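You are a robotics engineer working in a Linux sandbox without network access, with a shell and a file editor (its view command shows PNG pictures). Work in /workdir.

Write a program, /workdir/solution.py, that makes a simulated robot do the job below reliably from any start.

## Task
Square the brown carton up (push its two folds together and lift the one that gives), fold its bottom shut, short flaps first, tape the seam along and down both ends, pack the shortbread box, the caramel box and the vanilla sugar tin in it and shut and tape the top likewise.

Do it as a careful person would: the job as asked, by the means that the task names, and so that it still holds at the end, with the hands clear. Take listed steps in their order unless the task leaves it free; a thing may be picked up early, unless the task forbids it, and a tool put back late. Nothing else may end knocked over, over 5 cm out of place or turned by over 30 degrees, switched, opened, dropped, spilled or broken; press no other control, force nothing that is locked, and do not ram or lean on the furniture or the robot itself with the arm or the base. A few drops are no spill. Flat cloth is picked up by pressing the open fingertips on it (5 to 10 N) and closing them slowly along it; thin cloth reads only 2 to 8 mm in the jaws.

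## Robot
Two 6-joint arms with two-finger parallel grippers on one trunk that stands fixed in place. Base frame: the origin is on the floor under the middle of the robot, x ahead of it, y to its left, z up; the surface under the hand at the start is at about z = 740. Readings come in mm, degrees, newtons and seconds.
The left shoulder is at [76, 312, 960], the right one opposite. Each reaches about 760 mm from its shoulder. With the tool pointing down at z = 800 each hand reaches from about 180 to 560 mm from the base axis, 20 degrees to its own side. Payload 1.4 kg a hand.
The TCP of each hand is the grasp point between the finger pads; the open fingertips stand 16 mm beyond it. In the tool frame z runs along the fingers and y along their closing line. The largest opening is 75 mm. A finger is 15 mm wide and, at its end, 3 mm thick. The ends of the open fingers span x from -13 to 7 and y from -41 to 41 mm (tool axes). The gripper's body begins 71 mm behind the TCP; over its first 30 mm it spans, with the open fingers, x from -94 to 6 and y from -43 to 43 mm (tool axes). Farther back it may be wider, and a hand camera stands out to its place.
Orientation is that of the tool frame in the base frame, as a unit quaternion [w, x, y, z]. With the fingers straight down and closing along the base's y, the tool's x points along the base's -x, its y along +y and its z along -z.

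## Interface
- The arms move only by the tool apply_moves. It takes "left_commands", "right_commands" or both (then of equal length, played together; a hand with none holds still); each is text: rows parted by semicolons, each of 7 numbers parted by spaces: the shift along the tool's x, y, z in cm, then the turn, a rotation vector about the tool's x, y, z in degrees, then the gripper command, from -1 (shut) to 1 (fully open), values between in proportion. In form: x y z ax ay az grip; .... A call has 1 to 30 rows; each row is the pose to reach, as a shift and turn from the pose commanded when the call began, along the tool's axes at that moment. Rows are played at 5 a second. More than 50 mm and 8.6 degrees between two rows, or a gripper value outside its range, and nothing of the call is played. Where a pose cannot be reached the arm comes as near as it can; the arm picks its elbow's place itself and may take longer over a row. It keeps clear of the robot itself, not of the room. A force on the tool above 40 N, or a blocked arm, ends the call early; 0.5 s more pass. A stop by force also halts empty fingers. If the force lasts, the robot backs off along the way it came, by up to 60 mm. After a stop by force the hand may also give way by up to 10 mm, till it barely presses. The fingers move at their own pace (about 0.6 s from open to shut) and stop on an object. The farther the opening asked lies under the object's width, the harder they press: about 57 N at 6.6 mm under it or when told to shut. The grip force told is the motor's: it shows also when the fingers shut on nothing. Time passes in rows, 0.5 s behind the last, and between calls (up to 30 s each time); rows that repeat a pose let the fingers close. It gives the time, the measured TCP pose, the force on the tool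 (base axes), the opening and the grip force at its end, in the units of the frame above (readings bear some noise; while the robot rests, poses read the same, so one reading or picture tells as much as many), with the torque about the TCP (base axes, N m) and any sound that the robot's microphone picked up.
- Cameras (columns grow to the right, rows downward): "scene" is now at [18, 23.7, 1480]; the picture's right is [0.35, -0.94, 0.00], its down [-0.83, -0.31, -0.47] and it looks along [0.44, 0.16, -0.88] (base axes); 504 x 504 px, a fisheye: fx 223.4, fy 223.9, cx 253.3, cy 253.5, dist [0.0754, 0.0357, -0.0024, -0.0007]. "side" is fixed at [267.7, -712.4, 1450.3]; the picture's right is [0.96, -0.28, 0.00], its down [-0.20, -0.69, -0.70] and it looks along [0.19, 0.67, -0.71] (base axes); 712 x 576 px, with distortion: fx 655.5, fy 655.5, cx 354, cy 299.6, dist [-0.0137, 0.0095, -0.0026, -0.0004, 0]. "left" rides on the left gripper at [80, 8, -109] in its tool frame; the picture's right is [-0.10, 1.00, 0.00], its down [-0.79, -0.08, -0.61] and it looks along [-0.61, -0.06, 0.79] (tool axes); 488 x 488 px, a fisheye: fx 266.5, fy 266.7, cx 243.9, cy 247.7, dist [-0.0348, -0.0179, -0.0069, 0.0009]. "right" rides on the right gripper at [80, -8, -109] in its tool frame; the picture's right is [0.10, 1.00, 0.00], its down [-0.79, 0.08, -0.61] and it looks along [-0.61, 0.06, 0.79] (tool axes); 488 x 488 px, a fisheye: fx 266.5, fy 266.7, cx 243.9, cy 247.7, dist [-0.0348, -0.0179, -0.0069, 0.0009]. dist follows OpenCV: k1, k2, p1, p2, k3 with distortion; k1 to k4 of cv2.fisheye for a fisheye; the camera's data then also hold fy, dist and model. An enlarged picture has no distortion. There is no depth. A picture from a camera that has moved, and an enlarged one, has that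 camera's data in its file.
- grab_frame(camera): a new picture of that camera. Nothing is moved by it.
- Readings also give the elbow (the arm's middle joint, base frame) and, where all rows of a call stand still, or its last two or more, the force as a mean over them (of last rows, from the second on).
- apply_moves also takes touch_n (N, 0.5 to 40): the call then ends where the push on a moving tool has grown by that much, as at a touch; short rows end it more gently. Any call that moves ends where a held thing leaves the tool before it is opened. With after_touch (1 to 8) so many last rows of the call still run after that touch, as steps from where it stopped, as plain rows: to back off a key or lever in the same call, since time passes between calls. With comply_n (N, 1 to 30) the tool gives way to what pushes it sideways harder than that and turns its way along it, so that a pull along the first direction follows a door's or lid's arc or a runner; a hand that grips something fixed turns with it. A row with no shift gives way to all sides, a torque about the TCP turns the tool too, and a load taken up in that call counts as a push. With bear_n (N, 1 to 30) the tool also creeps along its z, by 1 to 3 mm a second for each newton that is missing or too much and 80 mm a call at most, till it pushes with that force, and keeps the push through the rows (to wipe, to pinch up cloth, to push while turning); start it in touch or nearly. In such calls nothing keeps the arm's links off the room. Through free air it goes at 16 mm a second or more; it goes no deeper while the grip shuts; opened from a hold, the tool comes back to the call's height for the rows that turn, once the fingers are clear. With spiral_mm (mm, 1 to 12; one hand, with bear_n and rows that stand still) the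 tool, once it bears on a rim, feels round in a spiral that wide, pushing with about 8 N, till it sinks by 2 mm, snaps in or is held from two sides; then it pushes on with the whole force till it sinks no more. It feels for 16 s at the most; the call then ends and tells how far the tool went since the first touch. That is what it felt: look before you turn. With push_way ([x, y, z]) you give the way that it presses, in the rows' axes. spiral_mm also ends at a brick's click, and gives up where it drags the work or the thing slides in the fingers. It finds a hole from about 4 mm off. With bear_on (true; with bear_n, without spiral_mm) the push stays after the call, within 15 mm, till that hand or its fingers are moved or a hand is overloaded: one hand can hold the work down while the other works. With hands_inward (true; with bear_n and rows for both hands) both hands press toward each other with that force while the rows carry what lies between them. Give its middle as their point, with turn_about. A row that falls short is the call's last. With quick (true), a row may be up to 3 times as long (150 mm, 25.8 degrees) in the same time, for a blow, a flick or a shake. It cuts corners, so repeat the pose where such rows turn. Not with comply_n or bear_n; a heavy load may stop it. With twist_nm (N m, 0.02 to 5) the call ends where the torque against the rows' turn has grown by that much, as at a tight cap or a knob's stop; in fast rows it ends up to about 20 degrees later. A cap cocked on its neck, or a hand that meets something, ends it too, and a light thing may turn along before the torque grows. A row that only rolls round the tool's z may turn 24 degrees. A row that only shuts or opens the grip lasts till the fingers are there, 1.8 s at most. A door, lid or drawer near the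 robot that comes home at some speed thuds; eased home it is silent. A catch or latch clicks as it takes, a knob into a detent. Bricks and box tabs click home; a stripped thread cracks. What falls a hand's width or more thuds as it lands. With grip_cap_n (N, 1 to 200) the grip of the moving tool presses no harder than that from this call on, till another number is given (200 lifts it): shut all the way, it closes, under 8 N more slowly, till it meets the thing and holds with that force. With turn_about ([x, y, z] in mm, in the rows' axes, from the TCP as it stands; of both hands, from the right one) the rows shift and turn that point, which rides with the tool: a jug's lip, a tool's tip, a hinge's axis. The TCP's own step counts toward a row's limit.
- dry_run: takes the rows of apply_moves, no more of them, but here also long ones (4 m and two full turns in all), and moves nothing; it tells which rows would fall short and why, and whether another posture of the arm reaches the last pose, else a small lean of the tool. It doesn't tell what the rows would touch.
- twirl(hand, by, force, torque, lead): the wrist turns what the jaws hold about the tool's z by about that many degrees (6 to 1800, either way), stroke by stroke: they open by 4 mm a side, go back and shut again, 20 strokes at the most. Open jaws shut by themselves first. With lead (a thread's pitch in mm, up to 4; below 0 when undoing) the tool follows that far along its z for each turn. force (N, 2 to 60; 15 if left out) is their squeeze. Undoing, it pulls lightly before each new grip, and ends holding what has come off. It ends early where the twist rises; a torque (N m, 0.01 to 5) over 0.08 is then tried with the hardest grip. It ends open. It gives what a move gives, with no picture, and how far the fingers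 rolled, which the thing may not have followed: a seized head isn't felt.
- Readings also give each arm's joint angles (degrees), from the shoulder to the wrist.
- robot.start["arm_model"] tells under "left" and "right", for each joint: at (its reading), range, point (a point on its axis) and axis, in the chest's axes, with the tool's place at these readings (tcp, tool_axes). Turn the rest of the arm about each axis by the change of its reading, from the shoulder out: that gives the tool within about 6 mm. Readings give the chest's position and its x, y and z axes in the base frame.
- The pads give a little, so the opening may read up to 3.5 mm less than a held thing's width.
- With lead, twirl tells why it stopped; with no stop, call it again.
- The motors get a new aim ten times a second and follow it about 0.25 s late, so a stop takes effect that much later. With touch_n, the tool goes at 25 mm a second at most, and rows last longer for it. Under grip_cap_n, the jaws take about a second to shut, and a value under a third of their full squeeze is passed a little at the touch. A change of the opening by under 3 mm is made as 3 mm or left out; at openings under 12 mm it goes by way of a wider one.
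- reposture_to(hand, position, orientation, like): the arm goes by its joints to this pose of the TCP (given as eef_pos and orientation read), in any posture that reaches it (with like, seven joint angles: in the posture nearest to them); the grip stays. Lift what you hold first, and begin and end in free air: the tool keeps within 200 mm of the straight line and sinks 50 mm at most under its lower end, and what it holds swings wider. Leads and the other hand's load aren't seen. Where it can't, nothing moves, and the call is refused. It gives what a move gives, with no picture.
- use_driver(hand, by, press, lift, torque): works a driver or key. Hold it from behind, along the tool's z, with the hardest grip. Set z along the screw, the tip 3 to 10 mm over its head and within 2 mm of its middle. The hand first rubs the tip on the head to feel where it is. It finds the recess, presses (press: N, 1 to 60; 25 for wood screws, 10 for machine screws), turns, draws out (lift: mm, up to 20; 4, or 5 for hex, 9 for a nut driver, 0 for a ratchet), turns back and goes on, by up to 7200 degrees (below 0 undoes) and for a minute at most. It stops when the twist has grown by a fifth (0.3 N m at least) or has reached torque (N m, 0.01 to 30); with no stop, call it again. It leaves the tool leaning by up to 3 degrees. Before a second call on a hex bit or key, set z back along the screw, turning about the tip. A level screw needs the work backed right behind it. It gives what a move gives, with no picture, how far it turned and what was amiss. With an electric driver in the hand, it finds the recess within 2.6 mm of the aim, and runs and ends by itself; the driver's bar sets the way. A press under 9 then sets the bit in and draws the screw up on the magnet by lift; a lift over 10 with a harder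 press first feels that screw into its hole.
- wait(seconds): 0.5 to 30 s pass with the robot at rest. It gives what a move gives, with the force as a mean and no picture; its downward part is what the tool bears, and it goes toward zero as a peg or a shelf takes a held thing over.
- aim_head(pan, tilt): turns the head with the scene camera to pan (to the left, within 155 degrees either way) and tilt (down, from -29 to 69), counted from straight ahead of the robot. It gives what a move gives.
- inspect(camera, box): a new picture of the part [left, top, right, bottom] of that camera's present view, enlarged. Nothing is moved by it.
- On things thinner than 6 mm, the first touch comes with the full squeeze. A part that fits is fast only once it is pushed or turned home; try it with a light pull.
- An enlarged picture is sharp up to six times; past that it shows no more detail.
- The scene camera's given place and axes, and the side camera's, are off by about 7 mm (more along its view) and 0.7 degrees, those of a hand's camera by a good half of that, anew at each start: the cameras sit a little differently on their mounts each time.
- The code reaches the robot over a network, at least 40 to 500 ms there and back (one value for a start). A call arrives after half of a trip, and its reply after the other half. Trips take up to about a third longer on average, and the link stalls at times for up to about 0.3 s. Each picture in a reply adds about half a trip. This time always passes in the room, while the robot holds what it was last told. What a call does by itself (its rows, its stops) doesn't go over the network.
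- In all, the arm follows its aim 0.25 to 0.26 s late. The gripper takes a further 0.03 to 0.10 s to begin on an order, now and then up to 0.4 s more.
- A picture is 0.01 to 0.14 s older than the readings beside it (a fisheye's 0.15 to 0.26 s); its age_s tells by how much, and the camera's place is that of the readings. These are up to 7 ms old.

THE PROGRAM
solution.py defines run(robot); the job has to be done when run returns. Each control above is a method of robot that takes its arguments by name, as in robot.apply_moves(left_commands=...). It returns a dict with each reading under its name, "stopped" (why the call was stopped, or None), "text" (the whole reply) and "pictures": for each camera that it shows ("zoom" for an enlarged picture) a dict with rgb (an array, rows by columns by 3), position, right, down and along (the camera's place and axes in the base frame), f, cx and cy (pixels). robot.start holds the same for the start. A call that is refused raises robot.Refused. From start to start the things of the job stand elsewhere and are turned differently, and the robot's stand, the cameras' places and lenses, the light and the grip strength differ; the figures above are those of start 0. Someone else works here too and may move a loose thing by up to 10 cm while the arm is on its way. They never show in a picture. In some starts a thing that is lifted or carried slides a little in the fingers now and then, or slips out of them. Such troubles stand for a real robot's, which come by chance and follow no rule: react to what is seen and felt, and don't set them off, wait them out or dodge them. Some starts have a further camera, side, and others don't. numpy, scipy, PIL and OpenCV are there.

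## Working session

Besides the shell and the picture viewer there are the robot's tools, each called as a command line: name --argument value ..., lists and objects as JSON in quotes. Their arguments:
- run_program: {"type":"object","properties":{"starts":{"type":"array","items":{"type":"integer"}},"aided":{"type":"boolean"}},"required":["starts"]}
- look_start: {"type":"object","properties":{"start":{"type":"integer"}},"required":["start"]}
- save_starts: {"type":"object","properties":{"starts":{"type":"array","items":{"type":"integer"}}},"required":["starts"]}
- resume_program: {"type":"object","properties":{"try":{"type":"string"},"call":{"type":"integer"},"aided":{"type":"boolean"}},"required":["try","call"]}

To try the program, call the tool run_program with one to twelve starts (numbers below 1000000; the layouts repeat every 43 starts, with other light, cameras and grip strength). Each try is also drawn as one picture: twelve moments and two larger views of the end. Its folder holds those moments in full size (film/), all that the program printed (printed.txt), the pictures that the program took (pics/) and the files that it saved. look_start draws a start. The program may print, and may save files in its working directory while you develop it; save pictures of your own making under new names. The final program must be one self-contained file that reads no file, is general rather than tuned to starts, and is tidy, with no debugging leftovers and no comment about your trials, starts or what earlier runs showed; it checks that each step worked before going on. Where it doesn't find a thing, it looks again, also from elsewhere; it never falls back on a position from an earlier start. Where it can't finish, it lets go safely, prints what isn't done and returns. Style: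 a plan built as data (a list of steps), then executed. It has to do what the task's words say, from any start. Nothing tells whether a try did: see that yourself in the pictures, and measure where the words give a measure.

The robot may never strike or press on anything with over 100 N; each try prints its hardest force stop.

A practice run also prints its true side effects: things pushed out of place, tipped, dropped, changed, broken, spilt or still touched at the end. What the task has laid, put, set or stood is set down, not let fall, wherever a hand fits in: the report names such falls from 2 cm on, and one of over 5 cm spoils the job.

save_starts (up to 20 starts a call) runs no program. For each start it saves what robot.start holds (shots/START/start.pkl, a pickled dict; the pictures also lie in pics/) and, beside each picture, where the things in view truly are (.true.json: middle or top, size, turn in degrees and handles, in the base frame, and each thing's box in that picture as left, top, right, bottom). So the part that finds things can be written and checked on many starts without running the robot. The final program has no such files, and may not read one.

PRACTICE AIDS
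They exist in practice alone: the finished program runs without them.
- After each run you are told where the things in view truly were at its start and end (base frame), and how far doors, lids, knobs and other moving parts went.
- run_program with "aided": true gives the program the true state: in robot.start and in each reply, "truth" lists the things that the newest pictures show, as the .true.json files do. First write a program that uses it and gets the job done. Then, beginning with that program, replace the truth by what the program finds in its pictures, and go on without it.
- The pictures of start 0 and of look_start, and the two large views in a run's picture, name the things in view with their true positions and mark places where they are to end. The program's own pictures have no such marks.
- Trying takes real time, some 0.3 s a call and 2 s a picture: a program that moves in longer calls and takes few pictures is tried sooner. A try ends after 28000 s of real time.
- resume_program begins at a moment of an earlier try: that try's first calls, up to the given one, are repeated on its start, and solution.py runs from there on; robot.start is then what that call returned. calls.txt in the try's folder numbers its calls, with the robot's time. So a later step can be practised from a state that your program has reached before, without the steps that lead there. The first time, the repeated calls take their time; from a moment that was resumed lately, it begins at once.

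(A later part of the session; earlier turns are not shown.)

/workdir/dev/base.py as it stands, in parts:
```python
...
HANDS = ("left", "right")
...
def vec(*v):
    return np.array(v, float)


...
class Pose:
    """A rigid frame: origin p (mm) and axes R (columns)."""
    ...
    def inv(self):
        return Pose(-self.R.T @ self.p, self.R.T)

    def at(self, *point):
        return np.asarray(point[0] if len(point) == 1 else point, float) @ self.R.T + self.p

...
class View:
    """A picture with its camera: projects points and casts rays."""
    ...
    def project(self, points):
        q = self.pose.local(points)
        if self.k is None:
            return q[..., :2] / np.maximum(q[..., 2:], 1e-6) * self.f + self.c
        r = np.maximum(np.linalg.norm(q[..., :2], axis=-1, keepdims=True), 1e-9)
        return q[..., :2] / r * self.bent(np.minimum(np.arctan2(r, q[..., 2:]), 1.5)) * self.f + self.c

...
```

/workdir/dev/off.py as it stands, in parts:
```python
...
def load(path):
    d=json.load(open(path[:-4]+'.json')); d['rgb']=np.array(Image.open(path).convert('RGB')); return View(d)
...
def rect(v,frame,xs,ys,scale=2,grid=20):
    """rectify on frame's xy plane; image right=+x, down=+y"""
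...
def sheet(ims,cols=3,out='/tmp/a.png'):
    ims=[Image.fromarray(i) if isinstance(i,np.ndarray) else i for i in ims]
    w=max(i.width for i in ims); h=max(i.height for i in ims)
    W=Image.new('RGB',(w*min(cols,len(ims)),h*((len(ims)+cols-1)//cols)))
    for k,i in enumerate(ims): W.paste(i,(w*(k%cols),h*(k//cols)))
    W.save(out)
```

run_program --starts '[0,1,2,4,5,6,7,9,13,14,16,19]' --aided true

```text
start 0: the program ran to its end; ended at 129 s after 82 calls; force stops 0; side effects: none; picture: runs/054_start0/film.png
truly, at the start (base frame, mm): brown carton middle [430.0, -99.0, 742.0], turned -92.0 degrees; shortbread box middle [607.0, 149.0, 769.0], turned 58.0 degrees; brown carton inside top [385.0, -97.0, 818.0], turned -92.0 degrees; caramel box middle [517.0, 203.0, 766.0], turned 62.0 degrees; vanilla sugar tin middle [431.0, 266.0, 768.0], turned 66.0 degrees; brown carton front bottom flap middle [341.0, -95.0, 742.0], turned to 0.0 degrees (shut 90.0, open 0.0); brown carton left bottom flap middle [346.0, -60.0, 748.0], turned to 0.0 degrees (shut 90.0, open 0.0); brown carton back bottom flap middle [334.0, -245.0, 751.0], turned to 0.0 degrees (shut 90.0, open 0.0); brown carton left wall middle [431.0, -64.0, 748.0], turned to 2.0 degrees (shut 90.0, open 0.0); brown carton right bottom flap middle [337.0, -280.0, 744.0], turned to -0.0 degrees (shut 90.0, open 0.0); brown carton back wall middle [423.0, -249.0, 751.0], turned to 178.0 degrees (shut 90.0, open 0.0); brown carton right wall middle [421.0, -284.0, 744.0], turned to 2.0 degrees (shut 90.0, open 0.0); brown carton left top flap middle [516.0, -67.0, 748.0], turned to 0.0 degrees (shut 90.0, open 0.0); brown carton front top flap middle [518.0, -103.0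, 742.0], turned to 0.0 degrees (shut 90.0, open 0.0); brown carton back top flap middle [512.0, -252.0, 751.0], turned to 0.0 degrees (shut 90.0, open 0.0); brown carton right top flap middle [506.0, -287.0, 744.0], turned to -0.0 degrees (shut 90.0, open 0.0)
truly, at the end (base frame, mm): brown carton middle [430.0, -99.0, 742.0], turned -92.0 degrees; shortbread box middle [607.0, 149.0, 769.0], turned 58.0 degrees; brown carton inside top [385.0, -97.0, 818.0], turned -92.0 degrees; caramel box middle [517.0, 203.0, 766.0], turned 62.0 degrees; vanilla sugar tin middle [431.0, 266.0, 768.0], turned 66.0 degrees; red tape gun middle [486.0, -567.0, 778.0], turned -7.0 degrees; tape board middle [497.0, -571.0, 744.0], turned -102.0 degrees; brown carton right bottom flap middle [337.0, -280.0, 744.0], turned to -0.0 degrees (shut 90.0, open 0.0); brown carton back bottom flap middle [334.0, -245.0, 751.0], turned to 0.0 degrees (shut 90.0, open 0.0); brown carton right wall middle [421.0, -284.0, 744.0], turned to 2.0 degrees (shut 90.0, open 0.0)
truly, parts that move: brown carton front bottom flap turns from 90 (shut) to 0 (open) degrees: 0 at the start, 0 to 0 on the way, 0 at the end; brown carton left bottom flap turns from 90 (shut) to 0 (open) degrees: 0 at the start, 0 to 0 on the way, 0 at the end; brown carton back bottom flap turns from 90 (shut) to 0 (open) degrees: 0 at the start, 0 to 0 on the way, 0 at the end; brown carton left wall turns from 90 (shut) to 0 (open) degrees: 2 at the start, 2 to 2 on the way, 2 at the end; brown carton right bottom flap turns from 90 (shut) to 0 (open) degrees: -0 at the start, -0 to -0 on the way, -0 at the end; brown carton back wall turns from 90 (shut) to 0 (open) degrees: 178 at the start, 178 to 178 on the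 way, 178 at the end; brown carton right wall turns from 90 (shut) to 0 (open) degrees: 2 at the start, 2 to 2 on the way, 2 at the end; brown carton left top flap turns from 90 (shut) to 0 (open) degrees: 0 at the start, 0 to 0 on the way, 0 at the end

start 1: the program ran to its end; ended at 153 s after 82 calls; force stops 0; side effects: none; picture: runs/054_start1/film.png
truly, at the start (base frame, mm): brown carton middle [507.0, -4.0, 742.0], turned -99.0 degrees; shortbread box middle [562.0, 291.0, 769.0], turned 90.0 degrees; brown carton inside top [463.0, 3.0, 818.0], turned -99.0 degrees; caramel box middle [457.0, 287.0, 766.0], turned 95.0 degrees; vanilla sugar tin middle [351.0, 294.0, 768.0], turned 99.0 degrees; brown carton back bottom flap middle [397.0, -139.0, 751.0], turned to 0.0 degrees (shut 90.0, open 0.0); brown carton front bottom flap middle [419.0, 9.0, 742.0], turned to 0.0 degrees (shut 90.0, open 0.0); brown carton left bottom flap middle [428.0, 43.0, 748.0], turned to 0.0 degrees (shut 90.0, open 0.0); brown carton back wall middle [485.0, -152.0, 751.0], turned to 178.0 degrees (shut 90.0, open 0.0); brown carton left wall middle [512.0, 31.0, 748.0], turned to 2.0 degrees (shut 90.0, open 0.0); brown carton back top flap middle [573.0, -165.0, 751.0], turned to 0.0 degrees (shut 90.0, open 0.0); brown carton front top flap middle [595.0, -17.0, 742.0], turned to 0.0 degrees (shut 90.0, open 0.0); brown carton left top flap middle [596.0, 18.0, 748.0], turned to 0.0 degrees (shut 90.0, open 0.0); sweets board middle [457.0, 287.0, 744.0], turned 95.0 degrees; red tape gun middle [448.0, -440.0, 778.0], turned 8.0 degrees; tape board middle [459.0, -441.0, 744.0], turned -87.0 degrees
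truly, at the end (base frame, mm): brown carton middle [507.0, -4.0, 742.0], turned -99.0 degrees; shortbread box middle [562.0, 291.0, 769.0], turned 90.0 degrees; brown carton inside top [463.0, 3.0, 818.0], turned -99.0 degrees; caramel box middle [457.0, 287.0, 766.0], turned 95.0 degrees; vanilla sugar tin middle [351.0, 294.0, 768.0], turned 99.0 degrees; red tape gun middle [448.0, -440.0, 778.0], turned 8.0 degrees; tape board middle [459.0, -441.0, 744.0], turned -87.0 degrees; sweets board middle [457.0, 287.0, 744.0], turned 95.0 degrees
truly, parts that move: brown carton back bottom flap turns from 90 (shut) to 0 (open) degrees: 0 at the start, 0 to 0 on the way, 0 at the end; brown carton front bottom flap turns from 90 (shut) to 0 (open) degrees: 0 at the start, 0 to 0 on the way, 0 at the end; brown carton left bottom flap turns from 90 (shut) to 0 (open) degrees: 0 at the start, 0 to 0 on the way, 0 at the end; brown carton back wall turns from 90 (shut) to 0 (open) degrees: 178 at the start, 178 to 178 on the way, 178 at the end; brown carton left wall turns from 90 (shut) to 0 (open) degrees: 2 at the start, 2 to 2 on the way, 2 at the end; brown carton back top flap turns from 90 (shut) to 0 (open) degrees: 0 at the start, 0 to 0 on the way, 0 at the end; brown carton front top flap turns from 90 (shut) to 0 (open) degrees: 0 at the start, 0 to 0 on the way, 0 at the end; brown carton left top flap turns from 90 (shut) to 0 (open) degrees: 0 at the start, 0 to 0 on the way, 0 at the end

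start 2: the program ran to its end; ended at 135 s after 82 calls; force stops 0; side effects: none; picture: runs/054_start2/film.png
truly, at the start (base frame, mm): brown carton middle [352.0, -149.0, 742.0], turned -92.0 degrees; shortbread box middle [535.0, 68.0, 769.0], turned 85.0 degrees; brown carton inside top [307.0, -147.0, 818.0], turned -92.0 degrees; caramel box middle [430.0, 73.0, 766.0], turned 90.0 degrees; vanilla sugar tin middle [325.0, 89.0, 768.0], turned 94.0 degrees; brown carton left bottom flap middle [268.0, -110.0, 748.0], turned to 0.0 degrees (shut 90.0, open 0.0); brown carton front bottom flap middle [263.0, -145.0, 742.0], turned to 0.0 degrees (shut 90.0, open 0.0); brown carton left wall middle [353.0, -114.0, 748.0], turned to 2.0 degrees (shut 90.0, open 0.0); brown carton back bottom flap middle [257.0, -295.0, 751.0], turned to 0.0 degrees (shut 90.0, open 0.0); brown carton back wall middle [345.0, -299.0, 751.0], turned to 178.0 degrees (shut 90.0, open 0.0); brown carton left top flap middle [438.0, -117.0, 748.0], turned to 0.0 degrees (shut 90.0, open 0.0); brown carton front top flap middle [441.0, -153.0, 742.0], turned to 0.0 degrees (shut 90.0, open 0.0); brown carton back top flap middle [434.0, -302.0, 751.0], turned to 0.0 degrees (shut 90.0, open 0.0); sweets board middle [430.0, 73.0, 744.0], turned 90.0 degrees; red tape gun middle [343.0, -512.0, 778.0], turned 4.0 degrees
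truly, at the end (base frame, mm): brown carton middle [352.0, -149.0, 742.0], turned -92.0 degrees; shortbread box middle [535.0, 68.0, 769.0], turned 85.0 degrees; brown carton inside top [307.0, -147.0, 818.0], turned -92.0 degrees; caramel box middle [430.0, 73.0, 766.0], turned 90.0 degrees; vanilla sugar tin middle [325.0, 89.0, 768.0], turned 94.0 degrees; red tape gun middle [343.0, -512.0, 778.0], turned 4.0 degrees; tape board middle [355.0, -514.0, 744.0], turned -91.0 degrees; brown carton right bottom flap middle [259.0, -330.0, 744.0], turned to -0.0 degrees (shut 90.0, open 0.0); brown carton back bottom flap middle [257.0, -295.0, 751.0], turned to 0.0 degrees (shut 90.0, open 0.0); brown carton right wall middle [344.0, -334.0, 744.0], turned to 2.0 degrees (shut 90.0, open 0.0); brown carton back wall middle [345.0, -299.0, 751.0], turned to 178.0 degrees (shut 90.0, open 0.0); brown carton right top flap middle [429.0, -337.0, 744.0], turned to -0.0 degrees (shut 90.0, open 0.0); brown carton back top flap middle [434.0, -302.0, 751.0], turned to 0.0 degrees (shut 90.0, open 0.0)
truly, parts that move: brown carton left bottom flap turns from 90 (shut) to 0 (open) degrees: 0 at the start, 0 to 0 on the way, 0 at the end; brown carton front bottom flap turns from 90 (shut) to 0 (open) degrees: 0 at the start, 0 to 0 on the way, 0 at the end; brown carton left wall turns from 90 (shut) to 0 (open) degrees: 2 at the start, 2 to 2 on the way, 2 at the end; brown carton back bottom flap turns from 90 (shut) to 0 (open) degrees: 0 at the start, 0 to 0 on the way, 0 at the end; brown carton back wall turns from 90 (shut) to 0 (open) degrees: 178 at the start, 178 to 178 on the way, 178 at the end; brown carton left top flap turns from 90 (shut) to 0 (open)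 degrees: 0 at the start, 0 to 0 on the way, 0 at the end; brown carton front top flap turns from 90 (shut) to 0 (open) degrees: 0 at the start, 0 to 0 on the way, 0 at the end; brown carton back top flap turns from 90 (shut) to 0 (open) degrees: 0 at the start, 0 to 0 on the way, 0 at the end

start 4: the program ran to its end; ended at 116 s after 78 calls; force stops 0; side effects: none; picture: runs/054_start4/film.png
truly, at the start (base frame, mm): brown carton middle [493.0, -157.0, 742.0], turned -79.0 degrees; shortbread box middle [607.0, 74.0, 769.0], turned 62.0 degrees; brown carton inside top [449.0, -165.0, 818.0], turned -79.0 degrees; caramel box middle [513.0, 122.0, 766.0], turned 66.0 degrees; vanilla sugar tin middle [423.0, 178.0, 768.0], turned 70.0 degrees; brown carton left bottom flap middle [403.0, -138.0, 748.0], turned to 0.0 degrees (shut 90.0, open 0.0); brown carton front bottom flap middle [405.0, -174.0, 742.0], turned to 0.0 degrees (shut 90.0, open 0.0); brown carton back bottom flap middle [433.0, -321.0, 751.0], turned to 0.0 degrees (shut 90.0, open 0.0); brown carton left wall middle [486.0, -123.0, 748.0], turned to 2.0 degrees (shut 90.0, open 0.0); brown carton right bottom flap middle [443.0, -355.0, 744.0], turned to -0.0 degrees (shut 90.0, open 0.0); brown carton back wall middle [520.0, -305.0, 751.0], turned to 178.0 degrees (shut 90.0, open 0.0); brown carton right wall middle [527.0, -339.0, 744.0], turned to 2.0 degrees (shut 90.0, open 0.0); brown carton left top flap middle [570.0, -107.0, 748.0], turned to 0.0 degrees (shut 90.0, open 0.0); brown carton front top flap middle [580.0, -141.0, 742.0], turned to 0.0 degrees (shut 90.0, open 0.0); brown carton back top flap middle [607.0, -288.0, 751.0], turned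 to 0.0 degrees (shut 90.0, open 0.0); brown carton right top flap middle [610.0, -324.0, 744.0], turned to -0.0 degrees (shut 90.0, open 0.0)
truly, at the end (base frame, mm): brown carton middle [493.0, -157.0, 742.0], turned -79.0 degrees; shortbread box middle [607.0, 74.0, 769.0], turned 62.0 degrees; brown carton inside top [449.0, -165.0, 818.0], turned -79.0 degrees; caramel box middle [513.0, 122.0, 766.0], turned 66.0 degrees; vanilla sugar tin middle [423.0, 178.0, 768.0], turned 70.0 degrees; brown carton right bottom flap middle [443.0, -355.0, 744.0], turned to -0.0 degrees (shut 90.0, open 0.0); brown carton back bottom flap middle [433.0, -321.0, 751.0], turned to 0.0 degrees (shut 90.0, open 0.0); red tape gun middle [518.0, -620.0, 778.0], turned 17.0 degrees; tape board middle [529.0, -619.0, 744.0], turned -78.0 degrees
truly, parts that move: brown carton left bottom flap turns from 90 (shut) to 0 (open) degrees: 0 at the start, 0 to 0 on the way, 0 at the end; brown carton front bottom flap turns from 90 (shut) to 0 (open) degrees: 0 at the start, 0 to 0 on the way, 0 at the end; brown carton back bottom flap turns from 90 (shut) to 0 (open) degrees: 0 at the start, 0 to 0 on the way, 0 at the end; brown carton left wall turns from 90 (shut) to 0 (open) degrees: 2 at the start, 2 to 2 on the way, 2 at the end; brown carton right bottom flap turns from 90 (shut) to 0 (open) degrees: -0 at the start, -0 to -0 on the way, -0 at the end; brown carton back wall turns from 90 (shut) to 0 (open) degrees: 178 at the start, 178 to 178 on the way, 178 at the end; brown carton right wall turns from 90 (shut) to 0 (open) degrees: 2 at the start, 2 to 2 on the way, 2 at the end; brown carton left top flap turns from 90 (shut) to 0 (open) degrees: 0 at the start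, 0 to 0 on the way, 0 at the end
out of the right arm's reach touch

start 5: the program ran to its end; ended at 136 s after 82 calls; force stops 0; side effects: none; picture: runs/054_start5/film.png
truly, at the start (base frame, mm): brown carton middle [456.0, -8.0, 742.0], turned -85.0 degrees; shortbread box middle [461.0, 413.0, 769.0], turned -175.0 degrees; brown carton inside top [411.0, -12.0, 818.0], turned -85.0 degrees; caramel box middle [474.0, 309.0, 766.0], turned -170.0 degrees; vanilla sugar tin middle [476.0, 203.0, 768.0], turned -166.0 degrees; brown carton left bottom flap middle [368.0, 19.0, 748.0], turned to 0.0 degrees (shut 90.0, open 0.0); brown carton front bottom flap middle [367.0, -16.0, 742.0], turned to 0.0 degrees (shut 90.0, open 0.0); brown carton back bottom flap middle [381.0, -165.0, 751.0], turned to 0.0 degrees (shut 90.0, open 0.0); brown carton left wall middle [453.0, 27.0, 748.0], turned to 2.0 degrees (shut 90.0, open 0.0); brown carton right bottom flap middle [388.0, -200.0, 744.0], turned to -0.0 degrees (shut 90.0, open 0.0); sweets board middle [474.0, 309.0, 744.0], turned -170.0 degrees; brown carton back wall middle [469.0, -157.0, 751.0], turned to 178.0 degrees (shut 90.0, open 0.0); brown carton right wall middle [472.0, -193.0, 744.0], turned to 2.0 degrees (shut 90.0, open 0.0); brown carton left top flap middle [537.0, 35.0, 748.0], turned to 0.0 degrees (shut 90.0, open 0.0); brown carton front top flap middle [544.0, 0.0, 742.0], turned to 0.0 degrees (shut 90.0, open 0.0); brown carton back top flap middle [558.0, -149.0, 751.0], turned to 0.0 degrees (shut 90.0, open 0.0)
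truly, at the end (base frame, mm): shortbread box middle [461.0, 413.0, 769.0], turned -175.0 degrees; brown carton inside top [411.0, -12.0, 818.0], turned -85.0 degrees; caramel box middle [474.0, 309.0, 766.0], turned -170.0 degrees; vanilla sugar tin middle [476.0, 203.0, 768.0], turned -166.0 degrees; red tape gun middle [506.0, -475.0, 778.0], turned 6.0 degrees; tape board middle [517.0, -477.0, 744.0], turned -89.0 degrees
truly, parts that move: brown carton left bottom flap turns from 90 (shut) to 0 (open) degrees: 0 at the start, 0 to 0 on the way, 0 at the end; brown carton front bottom flap turns from 90 (shut) to 0 (open) degrees: 0 at the start, 0 to 0 on the way, 0 at the end; brown carton back bottom flap turns from 90 (shut) to 0 (open) degrees: 0 at the start, 0 to 0 on the way, 0 at the end; brown carton left wall turns from 90 (shut) to 0 (open) degrees: 2 at the start, 2 to 2 on the way, 2 at the end; brown carton right bottom flap turns from 90 (shut) to 0 (open) degrees: -0 at the start, -0 to -0 on the way, -0 at the end; brown carton back wall turns from 90 (shut) to 0 (open) degrees: 178 at the start, 178 to 178 on the way, 178 at the end; brown carton right wall turns from 90 (shut) to 0 (open) degrees: 2 at the start, 2 to 2 on the way, 2 at the end; brown carton left top flap turns from 90 (shut) to 0 (open) degrees: 0 at the start, 0 to 0 on the way, 0 at the end

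start 6: the program ran to its end; ended at 156 s after 82 calls; force stops 0; side effects: none; picture: runs/054_start6/film.png
truly, at the start (base frame, mm): brown carton middle [470.0, -106.0, 742.0], turned -82.0 degrees; shortbread box middle [395.0, 94.0, 769.0], turned -3.0 degrees; brown carton inside top [426.0, -112.0, 818.0], turned -82.0 degrees; caramel box middle [398.0, 199.0, 766.0], turned 1.0 degrees; vanilla sugar tin middle [410.0, 305.0, 768.0], turned 6.0 degrees; brown carton left bottom flap middle [381.0, -83.0, 748.0], turned to 0.0 degrees (shut 90.0, open 0.0); brown carton front bottom flap middle [382.0, -119.0, 742.0], turned to 0.0 degrees (shut 90.0, open 0.0); sweets board middle [398.0, 199.0, 744.0], turned 1.0 degrees; brown carton left wall middle [465.0, -71.0, 748.0], turned to 2.0 degrees (shut 90.0, open 0.0); brown carton back bottom flap middle [403.0, -267.0, 751.0], turned to 0.0 degrees (shut 90.0, open 0.0); brown carton right bottom flap middle [412.0, -301.0, 744.0], turned to -0.0 degrees (shut 90.0, open 0.0); brown carton back wall middle [491.0, -255.0, 751.0], turned to 178.0 degrees (shut 90.0, open 0.0); brown carton left top flap middle [549.0, -59.0, 748.0], turned to 0.0 degrees (shut 90.0, open 0.0); brown carton front top flap middle [558.0, -94.0, 742.0], turned to 0.0 degrees (shut 90.0, open 0.0); brown carton right wall middle [496.0, -290.0, 744.0], turned to 2.0 degrees (shut 90.0, open 0.0); brown carton back top flap middle [579.0, -242.0, 751.0], turned to 0.0 degrees (shut 90.0, open 0.0)
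truly, at the end (base frame, mm): brown carton middle [470.0, -106.0, 742.0], turned -82.0 degrees; shortbread box middle [395.0, 94.0, 769.0], turned -3.0 degrees; brown carton inside top [426.0, -112.0, 818.0], turned -82.0 degrees; caramel box middle [398.0, 199.0, 766.0], turned 1.0 degrees; vanilla sugar tin middle [410.0, 305.0, 768.0], turned 6.0 degrees; red tape gun middle [517.0, -555.0, 778.0], turned 4.0 degrees; tape board middle [528.0, -558.0, 744.0], turned -91.0 degrees; brown carton right bottom flap middle [412.0, -301.0, 744.0], turned to -0.0 degrees (shut 90.0, open 0.0); brown carton back bottom flap middle [403.0, -267.0, 751.0], turned to 0.0 degrees (shut 90.0, open 0.0)
truly, parts that move: brown carton left bottom flap turns from 90 (shut) to 0 (open) degrees: 0 at the start, 0 to 0 on the way, 0 at the end; brown carton front bottom flap turns from 90 (shut) to 0 (open) degrees: 0 at the start, 0 to 0 on the way, 0 at the end; brown carton left wall turns from 90 (shut) to 0 (open) degrees: 2 at the start, 2 to 2 on the way, 2 at the end; brown carton back bottom flap turns from 90 (shut) to 0 (open) degrees: 0 at the start, 0 to 0 on the way, 0 at the end; brown carton right bottom flap turns from 90 (shut) to 0 (open) degrees: -0 at the start, -0 to -0 on the way, -0 at the end; brown carton back wall turns from 90 (shut) to 0 (open) degrees: 178 at the start, 178 to 178 on the way, 178 at the end; brown carton left top flap turns from 90 (shut) to 0 (open) degrees: 0 at the start, 0 to 0 on the way, 0 at the end; brown carton front top flap turns from 90 (shut) to 0 (open) degrees: 0 at the start, 0 to 0 on the way, 0 at the end

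start 7: the program ran to its end; ended at 131 s after 82 calls; force stops 0; side effects: none; picture: runs/054_start7/film.png
truly, at the start (base frame, mm): brown carton middle [426.0, -4.0, 742.0], turned -96.0 degrees; shortbread box middle [418.0, 378.0, 769.0], turned -136.0 degrees; brown carton inside top [382.0, 1.0, 818.0], turned -96.0 degrees; caramel box middle [493.0, 304.0, 766.0], turned -132.0 degrees; vanilla sugar tin middle [561.0, 222.0, 768.0], turned -128.0 degrees; brown carton front bottom flap middle [338.0, 6.0, 742.0], turned to 0.0 degrees (shut 90.0, open 0.0); brown carton left bottom flap middle [346.0, 40.0, 748.0], turned to 0.0 degrees (shut 90.0, open 0.0); brown carton back bottom flap middle [322.0, -143.0, 751.0], turned to 0.0 degrees (shut 90.0, open 0.0); brown carton left wall middle [430.0, 31.0, 748.0], turned to 2.0 degrees (shut 90.0, open 0.0); brown carton right bottom flap middle [322.0, -179.0, 744.0], turned to -0.0 degrees (shut 90.0, open 0.0); brown carton back wall middle [410.0, -153.0, 751.0], turned to 178.0 degrees (shut 90.0, open 0.0); brown carton right wall middle [406.0, -188.0, 744.0], turned to 2.0 degrees (shut 90.0, open 0.0); brown carton left top flap middle [514.0, 22.0, 748.0], turned to 0.0 degrees (shut 90.0, open 0.0); brown carton front top flap middle [515.0, -13.0, 742.0], turned to 0.0 degrees (shut 90.0, open 0.0); brown carton back top flap middle [499.0, -162.0, 751.0], turned to 0.0 degrees (shut 90.0, open 0.0); brown carton right top flap middle [491.0, -197.0, 744.0], turned to -0.0 degrees (shut 90.0, open 0.0)
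truly, at the end (base frame, mm): brown carton middle [426.0, -4.0, 742.0], turned -96.0 degrees; shortbread box middle [418.0, 378.0, 769.0], turned -136.0 degrees; brown carton inside top [382.0, 1.0, 818.0], turned -96.0 degrees; caramel box middle [493.0, 304.0, 766.0], turned -132.0 degrees; vanilla sugar tin middle [561.0, 222.0, 768.0], turned -128.0 degrees; red tape gun middle [538.0, -469.0, 778.0], turned -2.0 degrees; tape board middle [549.0, -473.0, 744.0], turned -97.0 degrees
truly, parts that move: brown carton front bottom flap turns from 90 (shut) to 0 (open) degrees: 0 at the start, 0 to 0 on the way, 0 at the end; brown carton left bottom flap turns from 90 (shut) to 0 (open) degrees: 0 at the start, 0 to 0 on the way, 0 at the end; brown carton back bottom flap turns from 90 (shut) to 0 (open) degrees: 0 at the start, 0 to 0 on the way, 0 at the end; brown carton left wall turns from 90 (shut) to 0 (open) degrees: 2 at the start, 2 to 2 on the way, 2 at the end; brown carton right bottom flap turns from 90 (shut) to 0 (open) degrees: -0 at the start, -0 to -0 on the way, -0 at the end; brown carton back wall turns from 90 (shut) to 0 (open) degrees: 178 at the start, 178 to 178 on the way, 178 at the end; brown carton right wall turns from 90 (shut) to 0 (open) degrees: 2 at the start, 2 to 2 on the way, 2 at the end; brown carton left top flap turns from 90 (shut) to 0 (open) degrees: 0 at the start, 0 to 0 on the way, 0 at the end

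start 9: the program ran to its end; ended at 129 s after 82 calls; force stops 0; side effects: none; picture: runs/054_start9/film.png
truly, at the start (base frame, mm): brown carton middle [302.0, -102.0, 742.0], turned -77.0 degrees; shortbread box middle [515.0, 267.0, 769.0], turned 124.0 degrees; brown carton inside top [259.0, -112.0, 818.0], turned -77.0 degrees; caramel box middle [429.0, 205.0, 766.0], turned 128.0 degrees; vanilla sugar tin middle [337.0, 152.0, 768.0], turned 133.0 degrees; brown carton left wall middle [294.0, -68.0, 748.0], turned to 2.0 degrees (shut 90.0, open 0.0); brown carton left top flap middle [377.0, -48.0, 748.0], turned to 0.0 degrees (shut 90.0, open 0.0); brown carton front top flap middle [389.0, -81.0, 742.0], turned to 0.0 degrees (shut 90.0, open 0.0); sweets board middle [429.0, 205.0, 744.0], turned 128.0 degrees; brown carton left bottom flap middle [212.0, -87.0, 748.0], turned to 0.0 degrees (shut 90.0, open 0.0); brown carton front bottom flap middle [216.0, -122.0, 742.0], turned to 0.0 degrees (shut 90.0, open 0.0); brown carton back wall middle [337.0, -248.0, 751.0], turned to 178.0 degrees (shut 90.0, open 0.0); brown carton back top flap middle [423.0, -227.0, 751.0], turned to 0.0 degrees (shut 90.0, open 0.0); brown carton back bottom flap middle [250.0, -268.0, 751.0], turned to 0.0 degrees (shut 90.0, open 0.0); brown carton right wall middle [345.0, -282.0, 744.0], turned to 2.0 degrees (shut 90.0, open 0.0); brown carton right top flap middle [427.0, -262.0, 744.0], turned to -0.0 degrees (shut 90.0, open 0.0)
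truly, at the end (base frame, mm): brown carton middle [302.0, -102.0, 742.0], turned -77.0 degrees; shortbread box middle [515.0, 267.0, 769.0], turned 124.0 degrees; brown carton inside top [259.0, -112.0, 818.0], turned -77.0 degrees; caramel box middle [429.0, 205.0, 766.0], turned 128.0 degrees; vanilla sugar tin middle [337.0, 152.0, 768.0], turned 133.0 degrees; red tape gun middle [414.0, -553.0, 778.0], turned -7.0 degrees; tape board middle [425.0, -557.0, 744.0], turned -102.0 degrees; brown carton right bottom flap middle [262.0, -301.0, 744.0], turned to -0.0 degrees (shut 90.0, open 0.0); brown carton back bottom flap middle [250.0, -268.0, 751.0], turned to 0.0 degrees (shut 90.0, open 0.0); brown carton right wall middle [345.0, -282.0, 744.0], turned to 2.0 degrees (shut 90.0, open 0.0); brown carton back wall middle [337.0, -248.0, 751.0], turned to 178.0 degrees (shut 90.0, open 0.0); brown carton right top flap middle [427.0, -262.0, 744.0], turned to -0.0 degrees (shut 90.0, open 0.0)
truly, parts that move: brown carton left wall turns from 90 (shut) to 0 (open) degrees: 2 at the start, 2 to 2 on the way, 2 at the end; brown carton left top flap turns from 90 (shut) to 0 (open) degrees: 0 at the start, 0 to 0 on the way, 0 at the end; brown carton front top flap turns from 90 (shut) to 0 (open) degrees: 0 at the start, 0 to 0 on the way, 0 at the end; brown carton left bottom flap turns from 90 (shut) to 0 (open) degrees: 0 at the start, 0 to 0 on the way, 0 at the end; brown carton front bottom flap turns from 90 (shut) to 0 (open) degrees: 0 at the start, 0 to 0 on the way, 0 at the end; brown carton back wall turns from 90 (shut) to 0 (open) degrees: 178 at the start, 178 to 178 on the way, 178 at the end; brown carton back top flap turns from 90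 (shut) to 0 (open) degrees: 0 at the start, 0 to 0 on the way, 0 at the end; brown carton back bottom flap turns from 90 (shut) to 0 (open) degrees: 0 at the start, 0 to 0 on the way, 0 at the end

start 13: the program ran to its end; ended at 147 s after 82 calls; force stops 0; side effects: none; picture: runs/054_start13/film.png
truly, at the start (base frame, mm): brown carton middle [491.0, -152.0, 742.0], turned -84.0 degrees; shortbread box middle [628.0, 208.0, 769.0], turned 116.0 degrees; brown carton inside top [447.0, -157.0, 818.0], turned -84.0 degrees; caramel box middle [535.0, 159.0, 766.0], turned 121.0 degrees; vanilla sugar tin middle [437.0, 118.0, 768.0], turned 125.0 degrees; brown carton left bottom flap middle [403.0, -126.0, 748.0], turned to 0.0 degrees (shut 90.0, open 0.0); brown carton front bottom flap middle [403.0, -161.0, 742.0], turned to 0.0 degrees (shut 90.0, open 0.0); brown carton left wall middle [488.0, -117.0, 748.0], turned to 2.0 degrees (shut 90.0, open 0.0); brown carton back bottom flap middle [418.0, -310.0, 751.0], turned to 0.0 degrees (shut 90.0, open 0.0); brown carton right bottom flap middle [425.0, -345.0, 744.0], turned to -0.0 degrees (shut 90.0, open 0.0); brown carton back wall middle [506.0, -301.0, 751.0], turned to 178.0 degrees (shut 90.0, open 0.0); brown carton left top flap middle [572.0, -109.0, 748.0], turned to 0.0 degrees (shut 90.0, open 0.0); brown carton front top flap middle [580.0, -143.0, 742.0], turned to 0.0 degrees (shut 90.0, open 0.0); brown carton right wall middle [510.0, -337.0, 744.0], turned to 2.0 degrees (shut 90.0, open 0.0)
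truly, at the end (base frame, mm): brown carton middle [491.0, -152.0, 742.0], turned -84.0 degrees; shortbread box middle [628.0, 208.0, 769.0], turned 116.0 degrees; brown carton inside top [447.0, -157.0, 818.0], turned -84.0 degrees; caramel box middle [535.0, 159.0, 766.0], turned 121.0 degrees; vanilla sugar tin middle [437.0, 118.0, 768.0], turned 125.0 degrees; red tape gun middle [502.0, -517.0, 778.0], turned 8.0 degrees; brown carton right bottom flap middle [425.0, -345.0, 744.0], turned to -0.0 degrees (shut 90.0, open 0.0); tape board middle [514.0, -519.0, 744.0], turned -87.0 degrees; brown carton back bottom flap middle [418.0, -310.0, 751.0], turned to 0.0 degrees (shut 90.0, open 0.0)
truly, parts that move: brown carton left bottom flap turns from 90 (shut) to 0 (open) degrees: 0 at the start, 0 to 0 on the way, 0 at the end; brown carton front bottom flap turns from 90 (shut) to 0 (open) degrees: 0 at the start, 0 to 0 on the way, 0 at the end; brown carton left wall turns from 90 (shut) to 0 (open) degrees: 2 at the start, 2 to 2 on the way, 2 at the end; brown carton back bottom flap turns from 90 (shut) to 0 (open) degrees: 0 at the start, 0 to 0 on the way, 0 at the end; brown carton right bottom flap turns from 90 (shut) to 0 (open) degrees: -0 at the start, -0 to -0 on the way, -0 at the end; brown carton back wall turns from 90 (shut) to 0 (open) degrees: 178 at the start, 178 to 178 on the way, 178 at the end; brown carton left top flap turns from 90 (shut) to 0 (open) degrees: 0 at the start, 0 to 0 on the way, 0 at the end; brown carton front top flap turns from 90 (shut) to 0 (open) degrees: 0 at the start, 0 to 0 on the way, 0 at the end

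start 14: the program ran to its end; ended at 137 s after 82 calls; force stops 0; side effects: none; picture: runs/054_start14/film.png
truly, at the start (base frame, mm): brown carton middle [395.0, -8.0, 742.0], turned -102.0 degrees; shortbread box middle [574.0, 362.0, 769.0], turned 119.0 degrees; brown carton inside top [352.0, 1.0, 818.0], turned -102.0 degrees; caramel box middle [483.0, 309.0, 766.0], turned 123.0 degrees; vanilla sugar tin middle [387.0, 264.0, 768.0], turned 127.0 degrees; brown carton back bottom flap middle [277.0, -137.0, 751.0], turned to 0.0 degrees (shut 90.0, open 0.0); brown carton front bottom flap middle [308.0, 10.0, 742.0], turned to 0.0 degrees (shut 90.0, open 0.0); brown carton left bottom flap middle [320.0, 44.0, 748.0], turned to 0.0 degrees (shut 90.0, open 0.0); brown carton back wall middle [364.0, -155.0, 751.0], turned to 178.0 degrees (shut 90.0, open 0.0); brown carton left wall middle [403.0, 26.0, 748.0], turned to 2.0 degrees (shut 90.0, open 0.0); brown carton back top flap middle [451.0, -173.0, 751.0], turned to 0.0 degrees (shut 90.0, open 0.0); sweets board middle [483.0, 309.0, 744.0], turned 123.0 degrees; brown carton front top flap middle [482.0, -27.0, 742.0], turned to 0.0 degrees (shut 90.0, open 0.0); brown carton left top flap middle [486.0, 8.0, 748.0], turned to 0.0 degrees (shut 90.0, open 0.0); red tape gun middle [395.0, -393.0, 778.0], turned 1.0 degrees; tape board middle [407.0, -396.0, 744.0], turned -94.0 degrees
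truly, at the end (base frame, mm): brown carton middle [395.0, -8.0, 742.0], turned -102.0 degrees; shortbread box middle [574.0, 362.0, 769.0], turned 119.0 degrees; brown carton inside top [352.0, 1.0, 818.0], turned -102.0 degrees; caramel box middle [483.0, 309.0, 766.0], turned 123.0 degrees; vanilla sugar tin middle [387.0, 264.0, 768.0], turned 127.0 degrees; red tape gun middle [395.0, -393.0, 778.0], turned 1.0 degrees; tape board middle [407.0, -396.0, 744.0], turned -94.0 degrees
truly, parts that move: brown carton back bottom flap turns from 90 (shut) to 0 (open) degrees: 0 at the start, 0 to 0 on the way, 0 at the end; brown carton front bottom flap turns from 90 (shut) to 0 (open) degrees: 0 at the start, 0 to 0 on the way, 0 at the end; brown carton left bottom flap turns from 90 (shut) to 0 (open) degrees: 0 at the start, 0 to 0 on the way, 0 at the end; brown carton back wall turns from 90 (shut) to 0 (open) degrees: 178 at the start, 178 to 178 on the way, 178 at the end; brown carton left wall turns from 90 (shut) to 0 (open) degrees: 2 at the start, 2 to 2 on the way, 2 at the end; brown carton back top flap turns from 90 (shut) to 0 (open) degrees: 0 at the start, 0 to 0 on the way, 0 at the end; brown carton front top flap turns from 90 (shut) to 0 (open) degrees: 0 at the start, 0 to 0 on the way, 0 at the end; brown carton left top flap turns from 90 (shut) to 0 (open) degrees: 0 at the start, 0 to 0 on the way, 0 at the end

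start 16: the program ran to its end; ended at 132 s after 82 calls; force stops 0; side effects: none; picture: runs/054_start16/film.png
truly, at the start (base frame, mm): brown carton middle [498.0, -105.0, 742.0], turned -90.0 degrees; shortbread box middle [710.0, 255.0, 769.0], turned 126.0 degrees; brown carton inside top [453.0, -105.0, 818.0], turned -90.0 degrees; caramel box middle [627.0, 190.0, 766.0], turned 131.0 degrees; vanilla sugar tin middle [538.0, 133.0, 768.0], turned 135.0 degrees; brown carton front bottom flap middle [409.0, -105.0, 742.0], turned to 0.0 degrees (shut 90.0, open 0.0); brown carton left bottom flap middle [413.0, -70.0, 748.0], turned to 0.0 degrees (shut 90.0, open 0.0); brown carton back bottom flap middle [409.0, -255.0, 751.0], turned to 0.0 degrees (shut 90.0, open 0.0); brown carton right bottom flap middle [413.0, -290.0, 744.0], turned to -0.0 degrees (shut 90.0, open 0.0); brown carton left wall middle [498.0, -70.0, 748.0], turned to 2.0 degrees (shut 90.0, open 0.0); brown carton back wall middle [498.0, -255.0, 751.0], turned to 178.0 degrees (shut 90.0, open 0.0); brown carton right wall middle [498.0, -290.0, 744.0], turned to 2.0 degrees (shut 90.0, open 0.0); brown carton left top flap middle [583.0, -70.0, 748.0], turned to 0.0 degrees (shut 90.0, open 0.0); brown carton front top flap middle [587.0, -105.0, 742.0], turned to 0.0 degrees (shut 90.0, open 0.0); brown carton back top flap middle [587.0, -255.0, 751.0], turned to 0.0 degrees (shut 90.0, open 0.0); brown carton right top flap middle [583.0, -290.0, 744.0], turned to -0.0 degrees (shut 90.0, open 0.0)
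truly, at the end (base frame, mm): brown carton middle [498.0, -105.0, 742.0], turned -90.0 degrees; shortbread box middle [710.0, 255.0, 769.0], turned 126.0 degrees; brown carton inside top [453.0, -105.0, 818.0], turned -90.0 degrees; caramel box middle [627.0, 190.0, 766.0], turned 131.0 degrees; vanilla sugar tin middle [538.0, 133.0, 768.0], turned 135.0 degrees; red tape gun middle [512.0, -533.0, 778.0], turned 5.0 degrees; tape board middle [523.0, -535.0, 744.0], turned -90.0 degrees; brown carton right bottom flap middle [413.0, -290.0, 744.0], turned to -0.0 degrees (shut 90.0, open 0.0); brown carton back bottom flap middle [409.0, -255.0, 751.0], turned to 0.0 degrees (shut 90.0, open 0.0)
truly, parts that move: brown carton front bottom flap turns from 90 (shut) to 0 (open) degrees: 0 at the start, 0 to 0 on the way, 0 at the end; brown carton left bottom flap turns from 90 (shut) to 0 (open) degrees: 0 at the start, 0 to 0 on the way, 0 at the end; brown carton back bottom flap turns from 90 (shut) to 0 (open) degrees: 0 at the start, 0 to 0 on the way, 0 at the end; brown carton right bottom flap turns from 90 (shut) to 0 (open) degrees: -0 at the start, -0 to -0 on the way, -0 at the end; brown carton left wall turns from 90 (shut) to 0 (open) degrees: 2 at the start, 2 to 2 on the way, 2 at the end; brown carton back wall turns from 90 (shut) to 0 (open) degrees: 178 at the start, 178 to 178 on the way, 178 at the end; brown carton right wall turns from 90 (shut) to 0 (open) degrees: 2 at the start, 2 to 2 on the way, 2 at the end; brown carton left top flap turns from 90 (shut) to 0 (open) degrees: 0 at the start, 0 to 0 on the way, 0 at the end

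start 19: the program crashed; ended at 13 s after 9 calls; force stops 0; side effects: none; picture: runs/054_start19/film.png
truly, at the start (base frame, mm): shortbread box middle [483.0, 331.0, 769.0], turned -136.0 degrees; brown carton inside top [442.0, -30.0, 818.0], turned -116.0 degrees; caramel box middle [557.0, 257.0, 766.0], turned -132.0 degrees; vanilla sugar tin middle [626.0, 176.0, 768.0], turned -128.0 degrees; brown carton back bottom flap middle [338.0, -146.0, 751.0], turned to 0.0 degrees (shut 90.0, open 0.0); sweets board middle [557.0, 257.0, 744.0], turned -132.0 degrees; brown carton right bottom flap middle [326.0, -179.0, 744.0], turned to -0.0 degrees (shut 90.0, open 0.0); brown carton front bottom flap middle [402.0, -11.0, 742.0], turned to 0.0 degrees (shut 90.0, open 0.0); brown carton left bottom flap middle [421.0, 19.0, 748.0], turned to 0.0 degrees (shut 90.0, open 0.0); brown carton back wall middle [418.0, -184.0, 751.0], turned to 178.0 degrees (shut 90.0, open 0.0); brown carton right wall middle [403.0, -216.0, 744.0], turned to 2.0 degrees (shut 90.0, open 0.0); brown carton left wall middle [498.0, -17.0, 748.0], turned to 2.0 degrees (shut 90.0, open 0.0); brown carton back top flap middle [498.0, -222.0, 751.0], turned to 0.0 degrees (shut 90.0, open 0.0); brown carton right top flap middle [479.0, -252.0, 744.0], turned to -0.0 degrees (shut 90.0, open 0.0); brown carton front top flap middle [563.0, -87.0, 742.0], turned to 0.0 degrees (shut 90.0, open 0.0); brown carton left top flap middle [574.0, -54.0, 748.0], turned to 0.0 degrees (shut 90.0, open 0.0)
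truly, at the end (base frame, mm): brown carton middle [483.0, -49.0, 742.0], turned -116.0 degrees; shortbread box middle [483.0, 331.0, 769.0], turned -136.0 degrees; brown carton inside top [442.0, -30.0, 818.0], turned -116.0 degrees; caramel box middle [557.0, 257.0, 766.0], turned -132.0 degrees; vanilla sugar tin middle [626.0, 176.0, 768.0], turned -128.0 degrees; red tape gun middle [532.0, -494.0, 778.0], turned 11.0 degrees; tape board middle [544.0, -495.0, 744.0], turned -84.0 degrees
truly, parts that move: brown carton back bottom flap turns from 90 (shut) to 0 (open) degrees: 0 at the start, 0 to 0 on the way, 0 at the end; brown carton right bottom flap turns from 90 (shut) to 0 (open) degrees: -0 at the start, -0 to -0 on the way, -0 at the end; brown carton front bottom flap turns from 90 (shut) to 0 (open) degrees: 0 at the start, 0 to 0 on the way, 0 at the end; brown carton left bottom flap turns from 90 (shut) to 0 (open) degrees: 0 at the start, 0 to 0 on the way, 0 at the end; brown carton back wall turns from 90 (shut) to 0 (open) degrees: 178 at the start, 178 to 178 on the way, 178 at the end; brown carton right wall turns from 90 (shut) to 0 (open) degrees: 2 at the start, 2 to 2 on the way, 2 at the end; brown carton left wall turns from 90 (shut) to 0 (open) degrees: 2 at the start, 2 to 2 on the way, 2 at the end; brown carton back top flap turns from 90 (shut) to 0 (open) degrees: 0 at the start, 0 to 0 on the way, 0 at the end
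Traceback (most recent call last):
  File "solution.py", line 618, in run
    C=carton_truth(T)
  File "solution.py", line 466, in carton_truth
    c = T['carton']
        ~^^^^^^^^^^
KeyError: 'carton'
```

```bash
cd /workdir/dev; cat >> off.py <<'EOF'
import pickle
STARTS=[0,1,2,4,5,6,7,9,13,14,16]
def data(s): return pickle.load(open('/workdir/runs/054_start%d/cal.pkl'%s,'rb'))
EOF
cat > t.py <<'EOF'
from off import *
ims=[]
F=Pose((0,0,740),np.column_stack([-Y,-X,-Z]))
for s in STARTS:
    D=data(s); v=View(D['scene']); im=rect(v,F,(-650,800),(-950,-50),scale=.36,grid=100); ImageDraw.Draw(im).text((200,300),'start %d'%s,fill=(255,255,255)); ims.append(im)
sheet(ims,3); print(D['start']['chest position'],D['survey'][0]['rgb'].shape, D['start'].keys())
EOF
python3 t.py
```

```text
[0.1, -0.1, 960.1] (504, 504, 3) dict_keys(['stopped', 'text', 'clock', 'left_eef_pos', 'left_orientation', 'left_contact_force', 'left_wrist_torque', 'left_opening', 'left_gripper_force', 'left_joint angles', 'left_elbow', 'right_eef_pos', 'right_orientation', 'right_contact_force', 'right_wrist_torque', 'right_opening', 'right_gripper_force', 'right_joint angles', 'right_elbow', 'chest position', 'chest axes', 'head pan, tilt', 'truth', 'arm_model'])
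```

View /tmp/a.png

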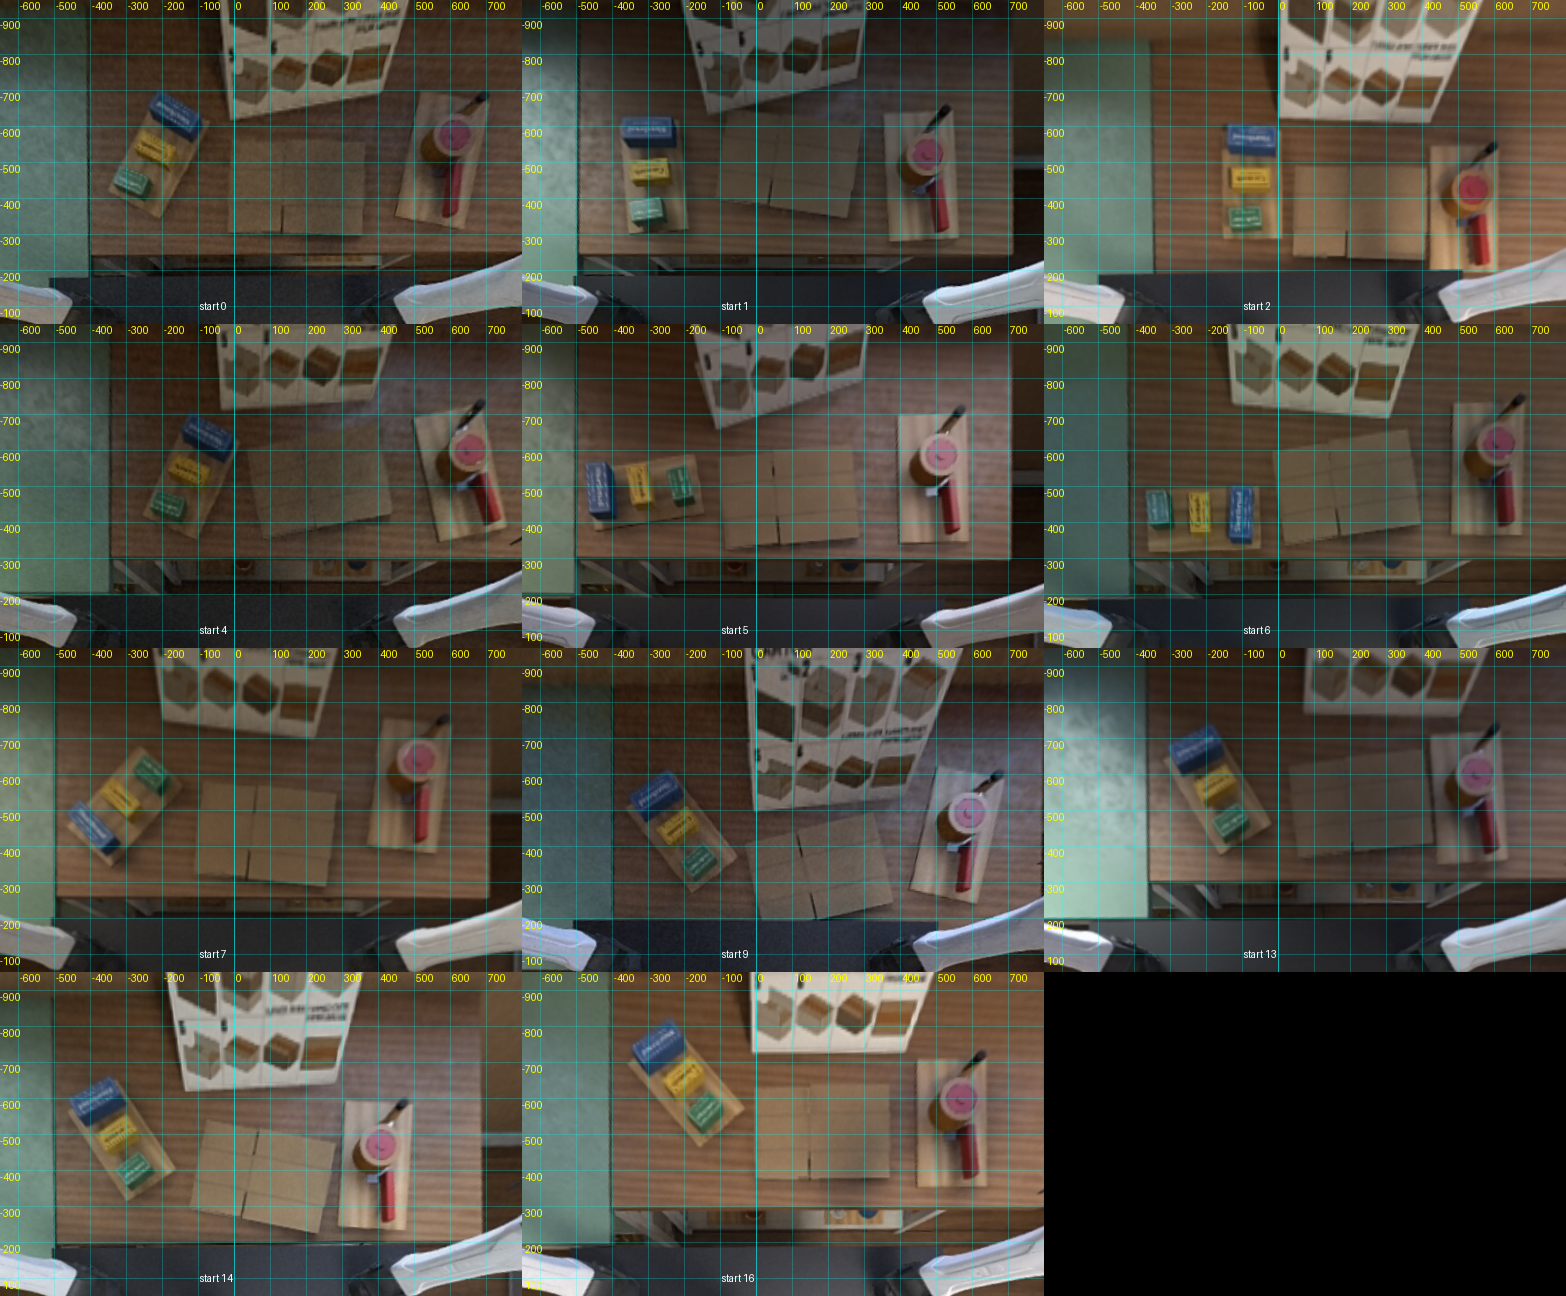

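```bash
cd /workdir/dev; cat > t.py <<'EOF'
from off import *
# fingertip landmarks: mean over starts
def fingertips(views, tool, mount):
    warm = np.percentile([(v.rgb[..., 0] - v.rgb[..., 2].astype(float)) / (v.rgb.sum(2) + 30.0) for v in views], 60, axis=0)
    out=[]
    for y in (-38.5,38.5):
        u, v = np.round(views[0].project(tool.at(4,y,14))).astype(int)
        patch = cv2.resize(cv2.GaussianBlur(warm[v - 35:v + 45, u - 35:u + 35], (0, 0), 0.6), None, fx=4, fy=4)
        low,high=np.percentile(patch,(5,70))
        labels, _ = ndimage.label(patch < (low+high)/2)
        rows, columns = np.nonzero(labels == np.bincount(labels[-1][labels[-1]>0]).argmax())
        top = rows < rows.min() + 8
        out.append((vec(columns[top].mean(), rows.min()) + 0.5) / 4 - 0.5 + (u - 35, v - 35))
    return np.array(out)
R={h:[] for h in HANDS}; ims=[]
for s in STARTS:
    D=data(s)
    for h in HANDS:
        K=[k for k in D['hands'] if k[0]==h]; V=[View(k[1]) for k in K]; tool=Pose(K[0][2],K[0][3]); m=tool.inv()*V[0].pose
        uv=fingertips(V,tool,m); R[h].append((uv,m,V[0]))
        im=Image.fromarray(np.percentile([v.rgb for v in V],60,axis=0).astype(np.uint8)[180:260,140:350]).resize((420,160),Image.BICUBIC); d=ImageDraw.Draw(im)
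        for u in uv: u=(u-(140,180)+.5)*2; d.ellipse([*(u-2),*(u+2)],outline=(0,255,0))
        ims.append(im)
sheet(ims,4)
def res(x):
    o=[]
    for h in HANDS:
        for uv,m,v in R[h]:
            v.pose=m; o.append((v.project(np.array([[x[0],-x[1],14],[x[0],x[1],14]]))-uv).ravel())
    return np.array(o)
r=optimize.least_squares(lambda x:res(x).ravel(),[4,38]); print(r.x, res(r.x).std(0), res(r.x).mean(0))
# slab
ims=[]
D=data(14)
for k in (1,3,7,12):
    v=View(D['hands'][k][1]); im=Image.fromarray(v.rgb); d=ImageDraw.Draw(im)
    for z,c in ((893,(0,255,0)),(860,(255,255,0)),(800,(255,0,0))):
        x=18+182*(1480-z)/740; d.line([tuple(u) for u in v.project(np.array([(x,y,z) for y in range(-400,401,20)]))],fill=c)
    ims.append(im)
sheet(ims,4,'/tmp/b.png')
a,b=Image.open('/tmp/a.png'),Image.open('/tmp/b.png'); sheet([a.resize((1260,720)),b.resize((1260,315))],1); Image.open('/tmp/a.png').crop((0,0,1260,1035)).save('/tmp/a.png')
EOF
python3 t.py
```

```text
[ 6.1 38.4] [4.8 4.5 4.9 4.6] [-0.2  0.  -0.1  0.3]
```

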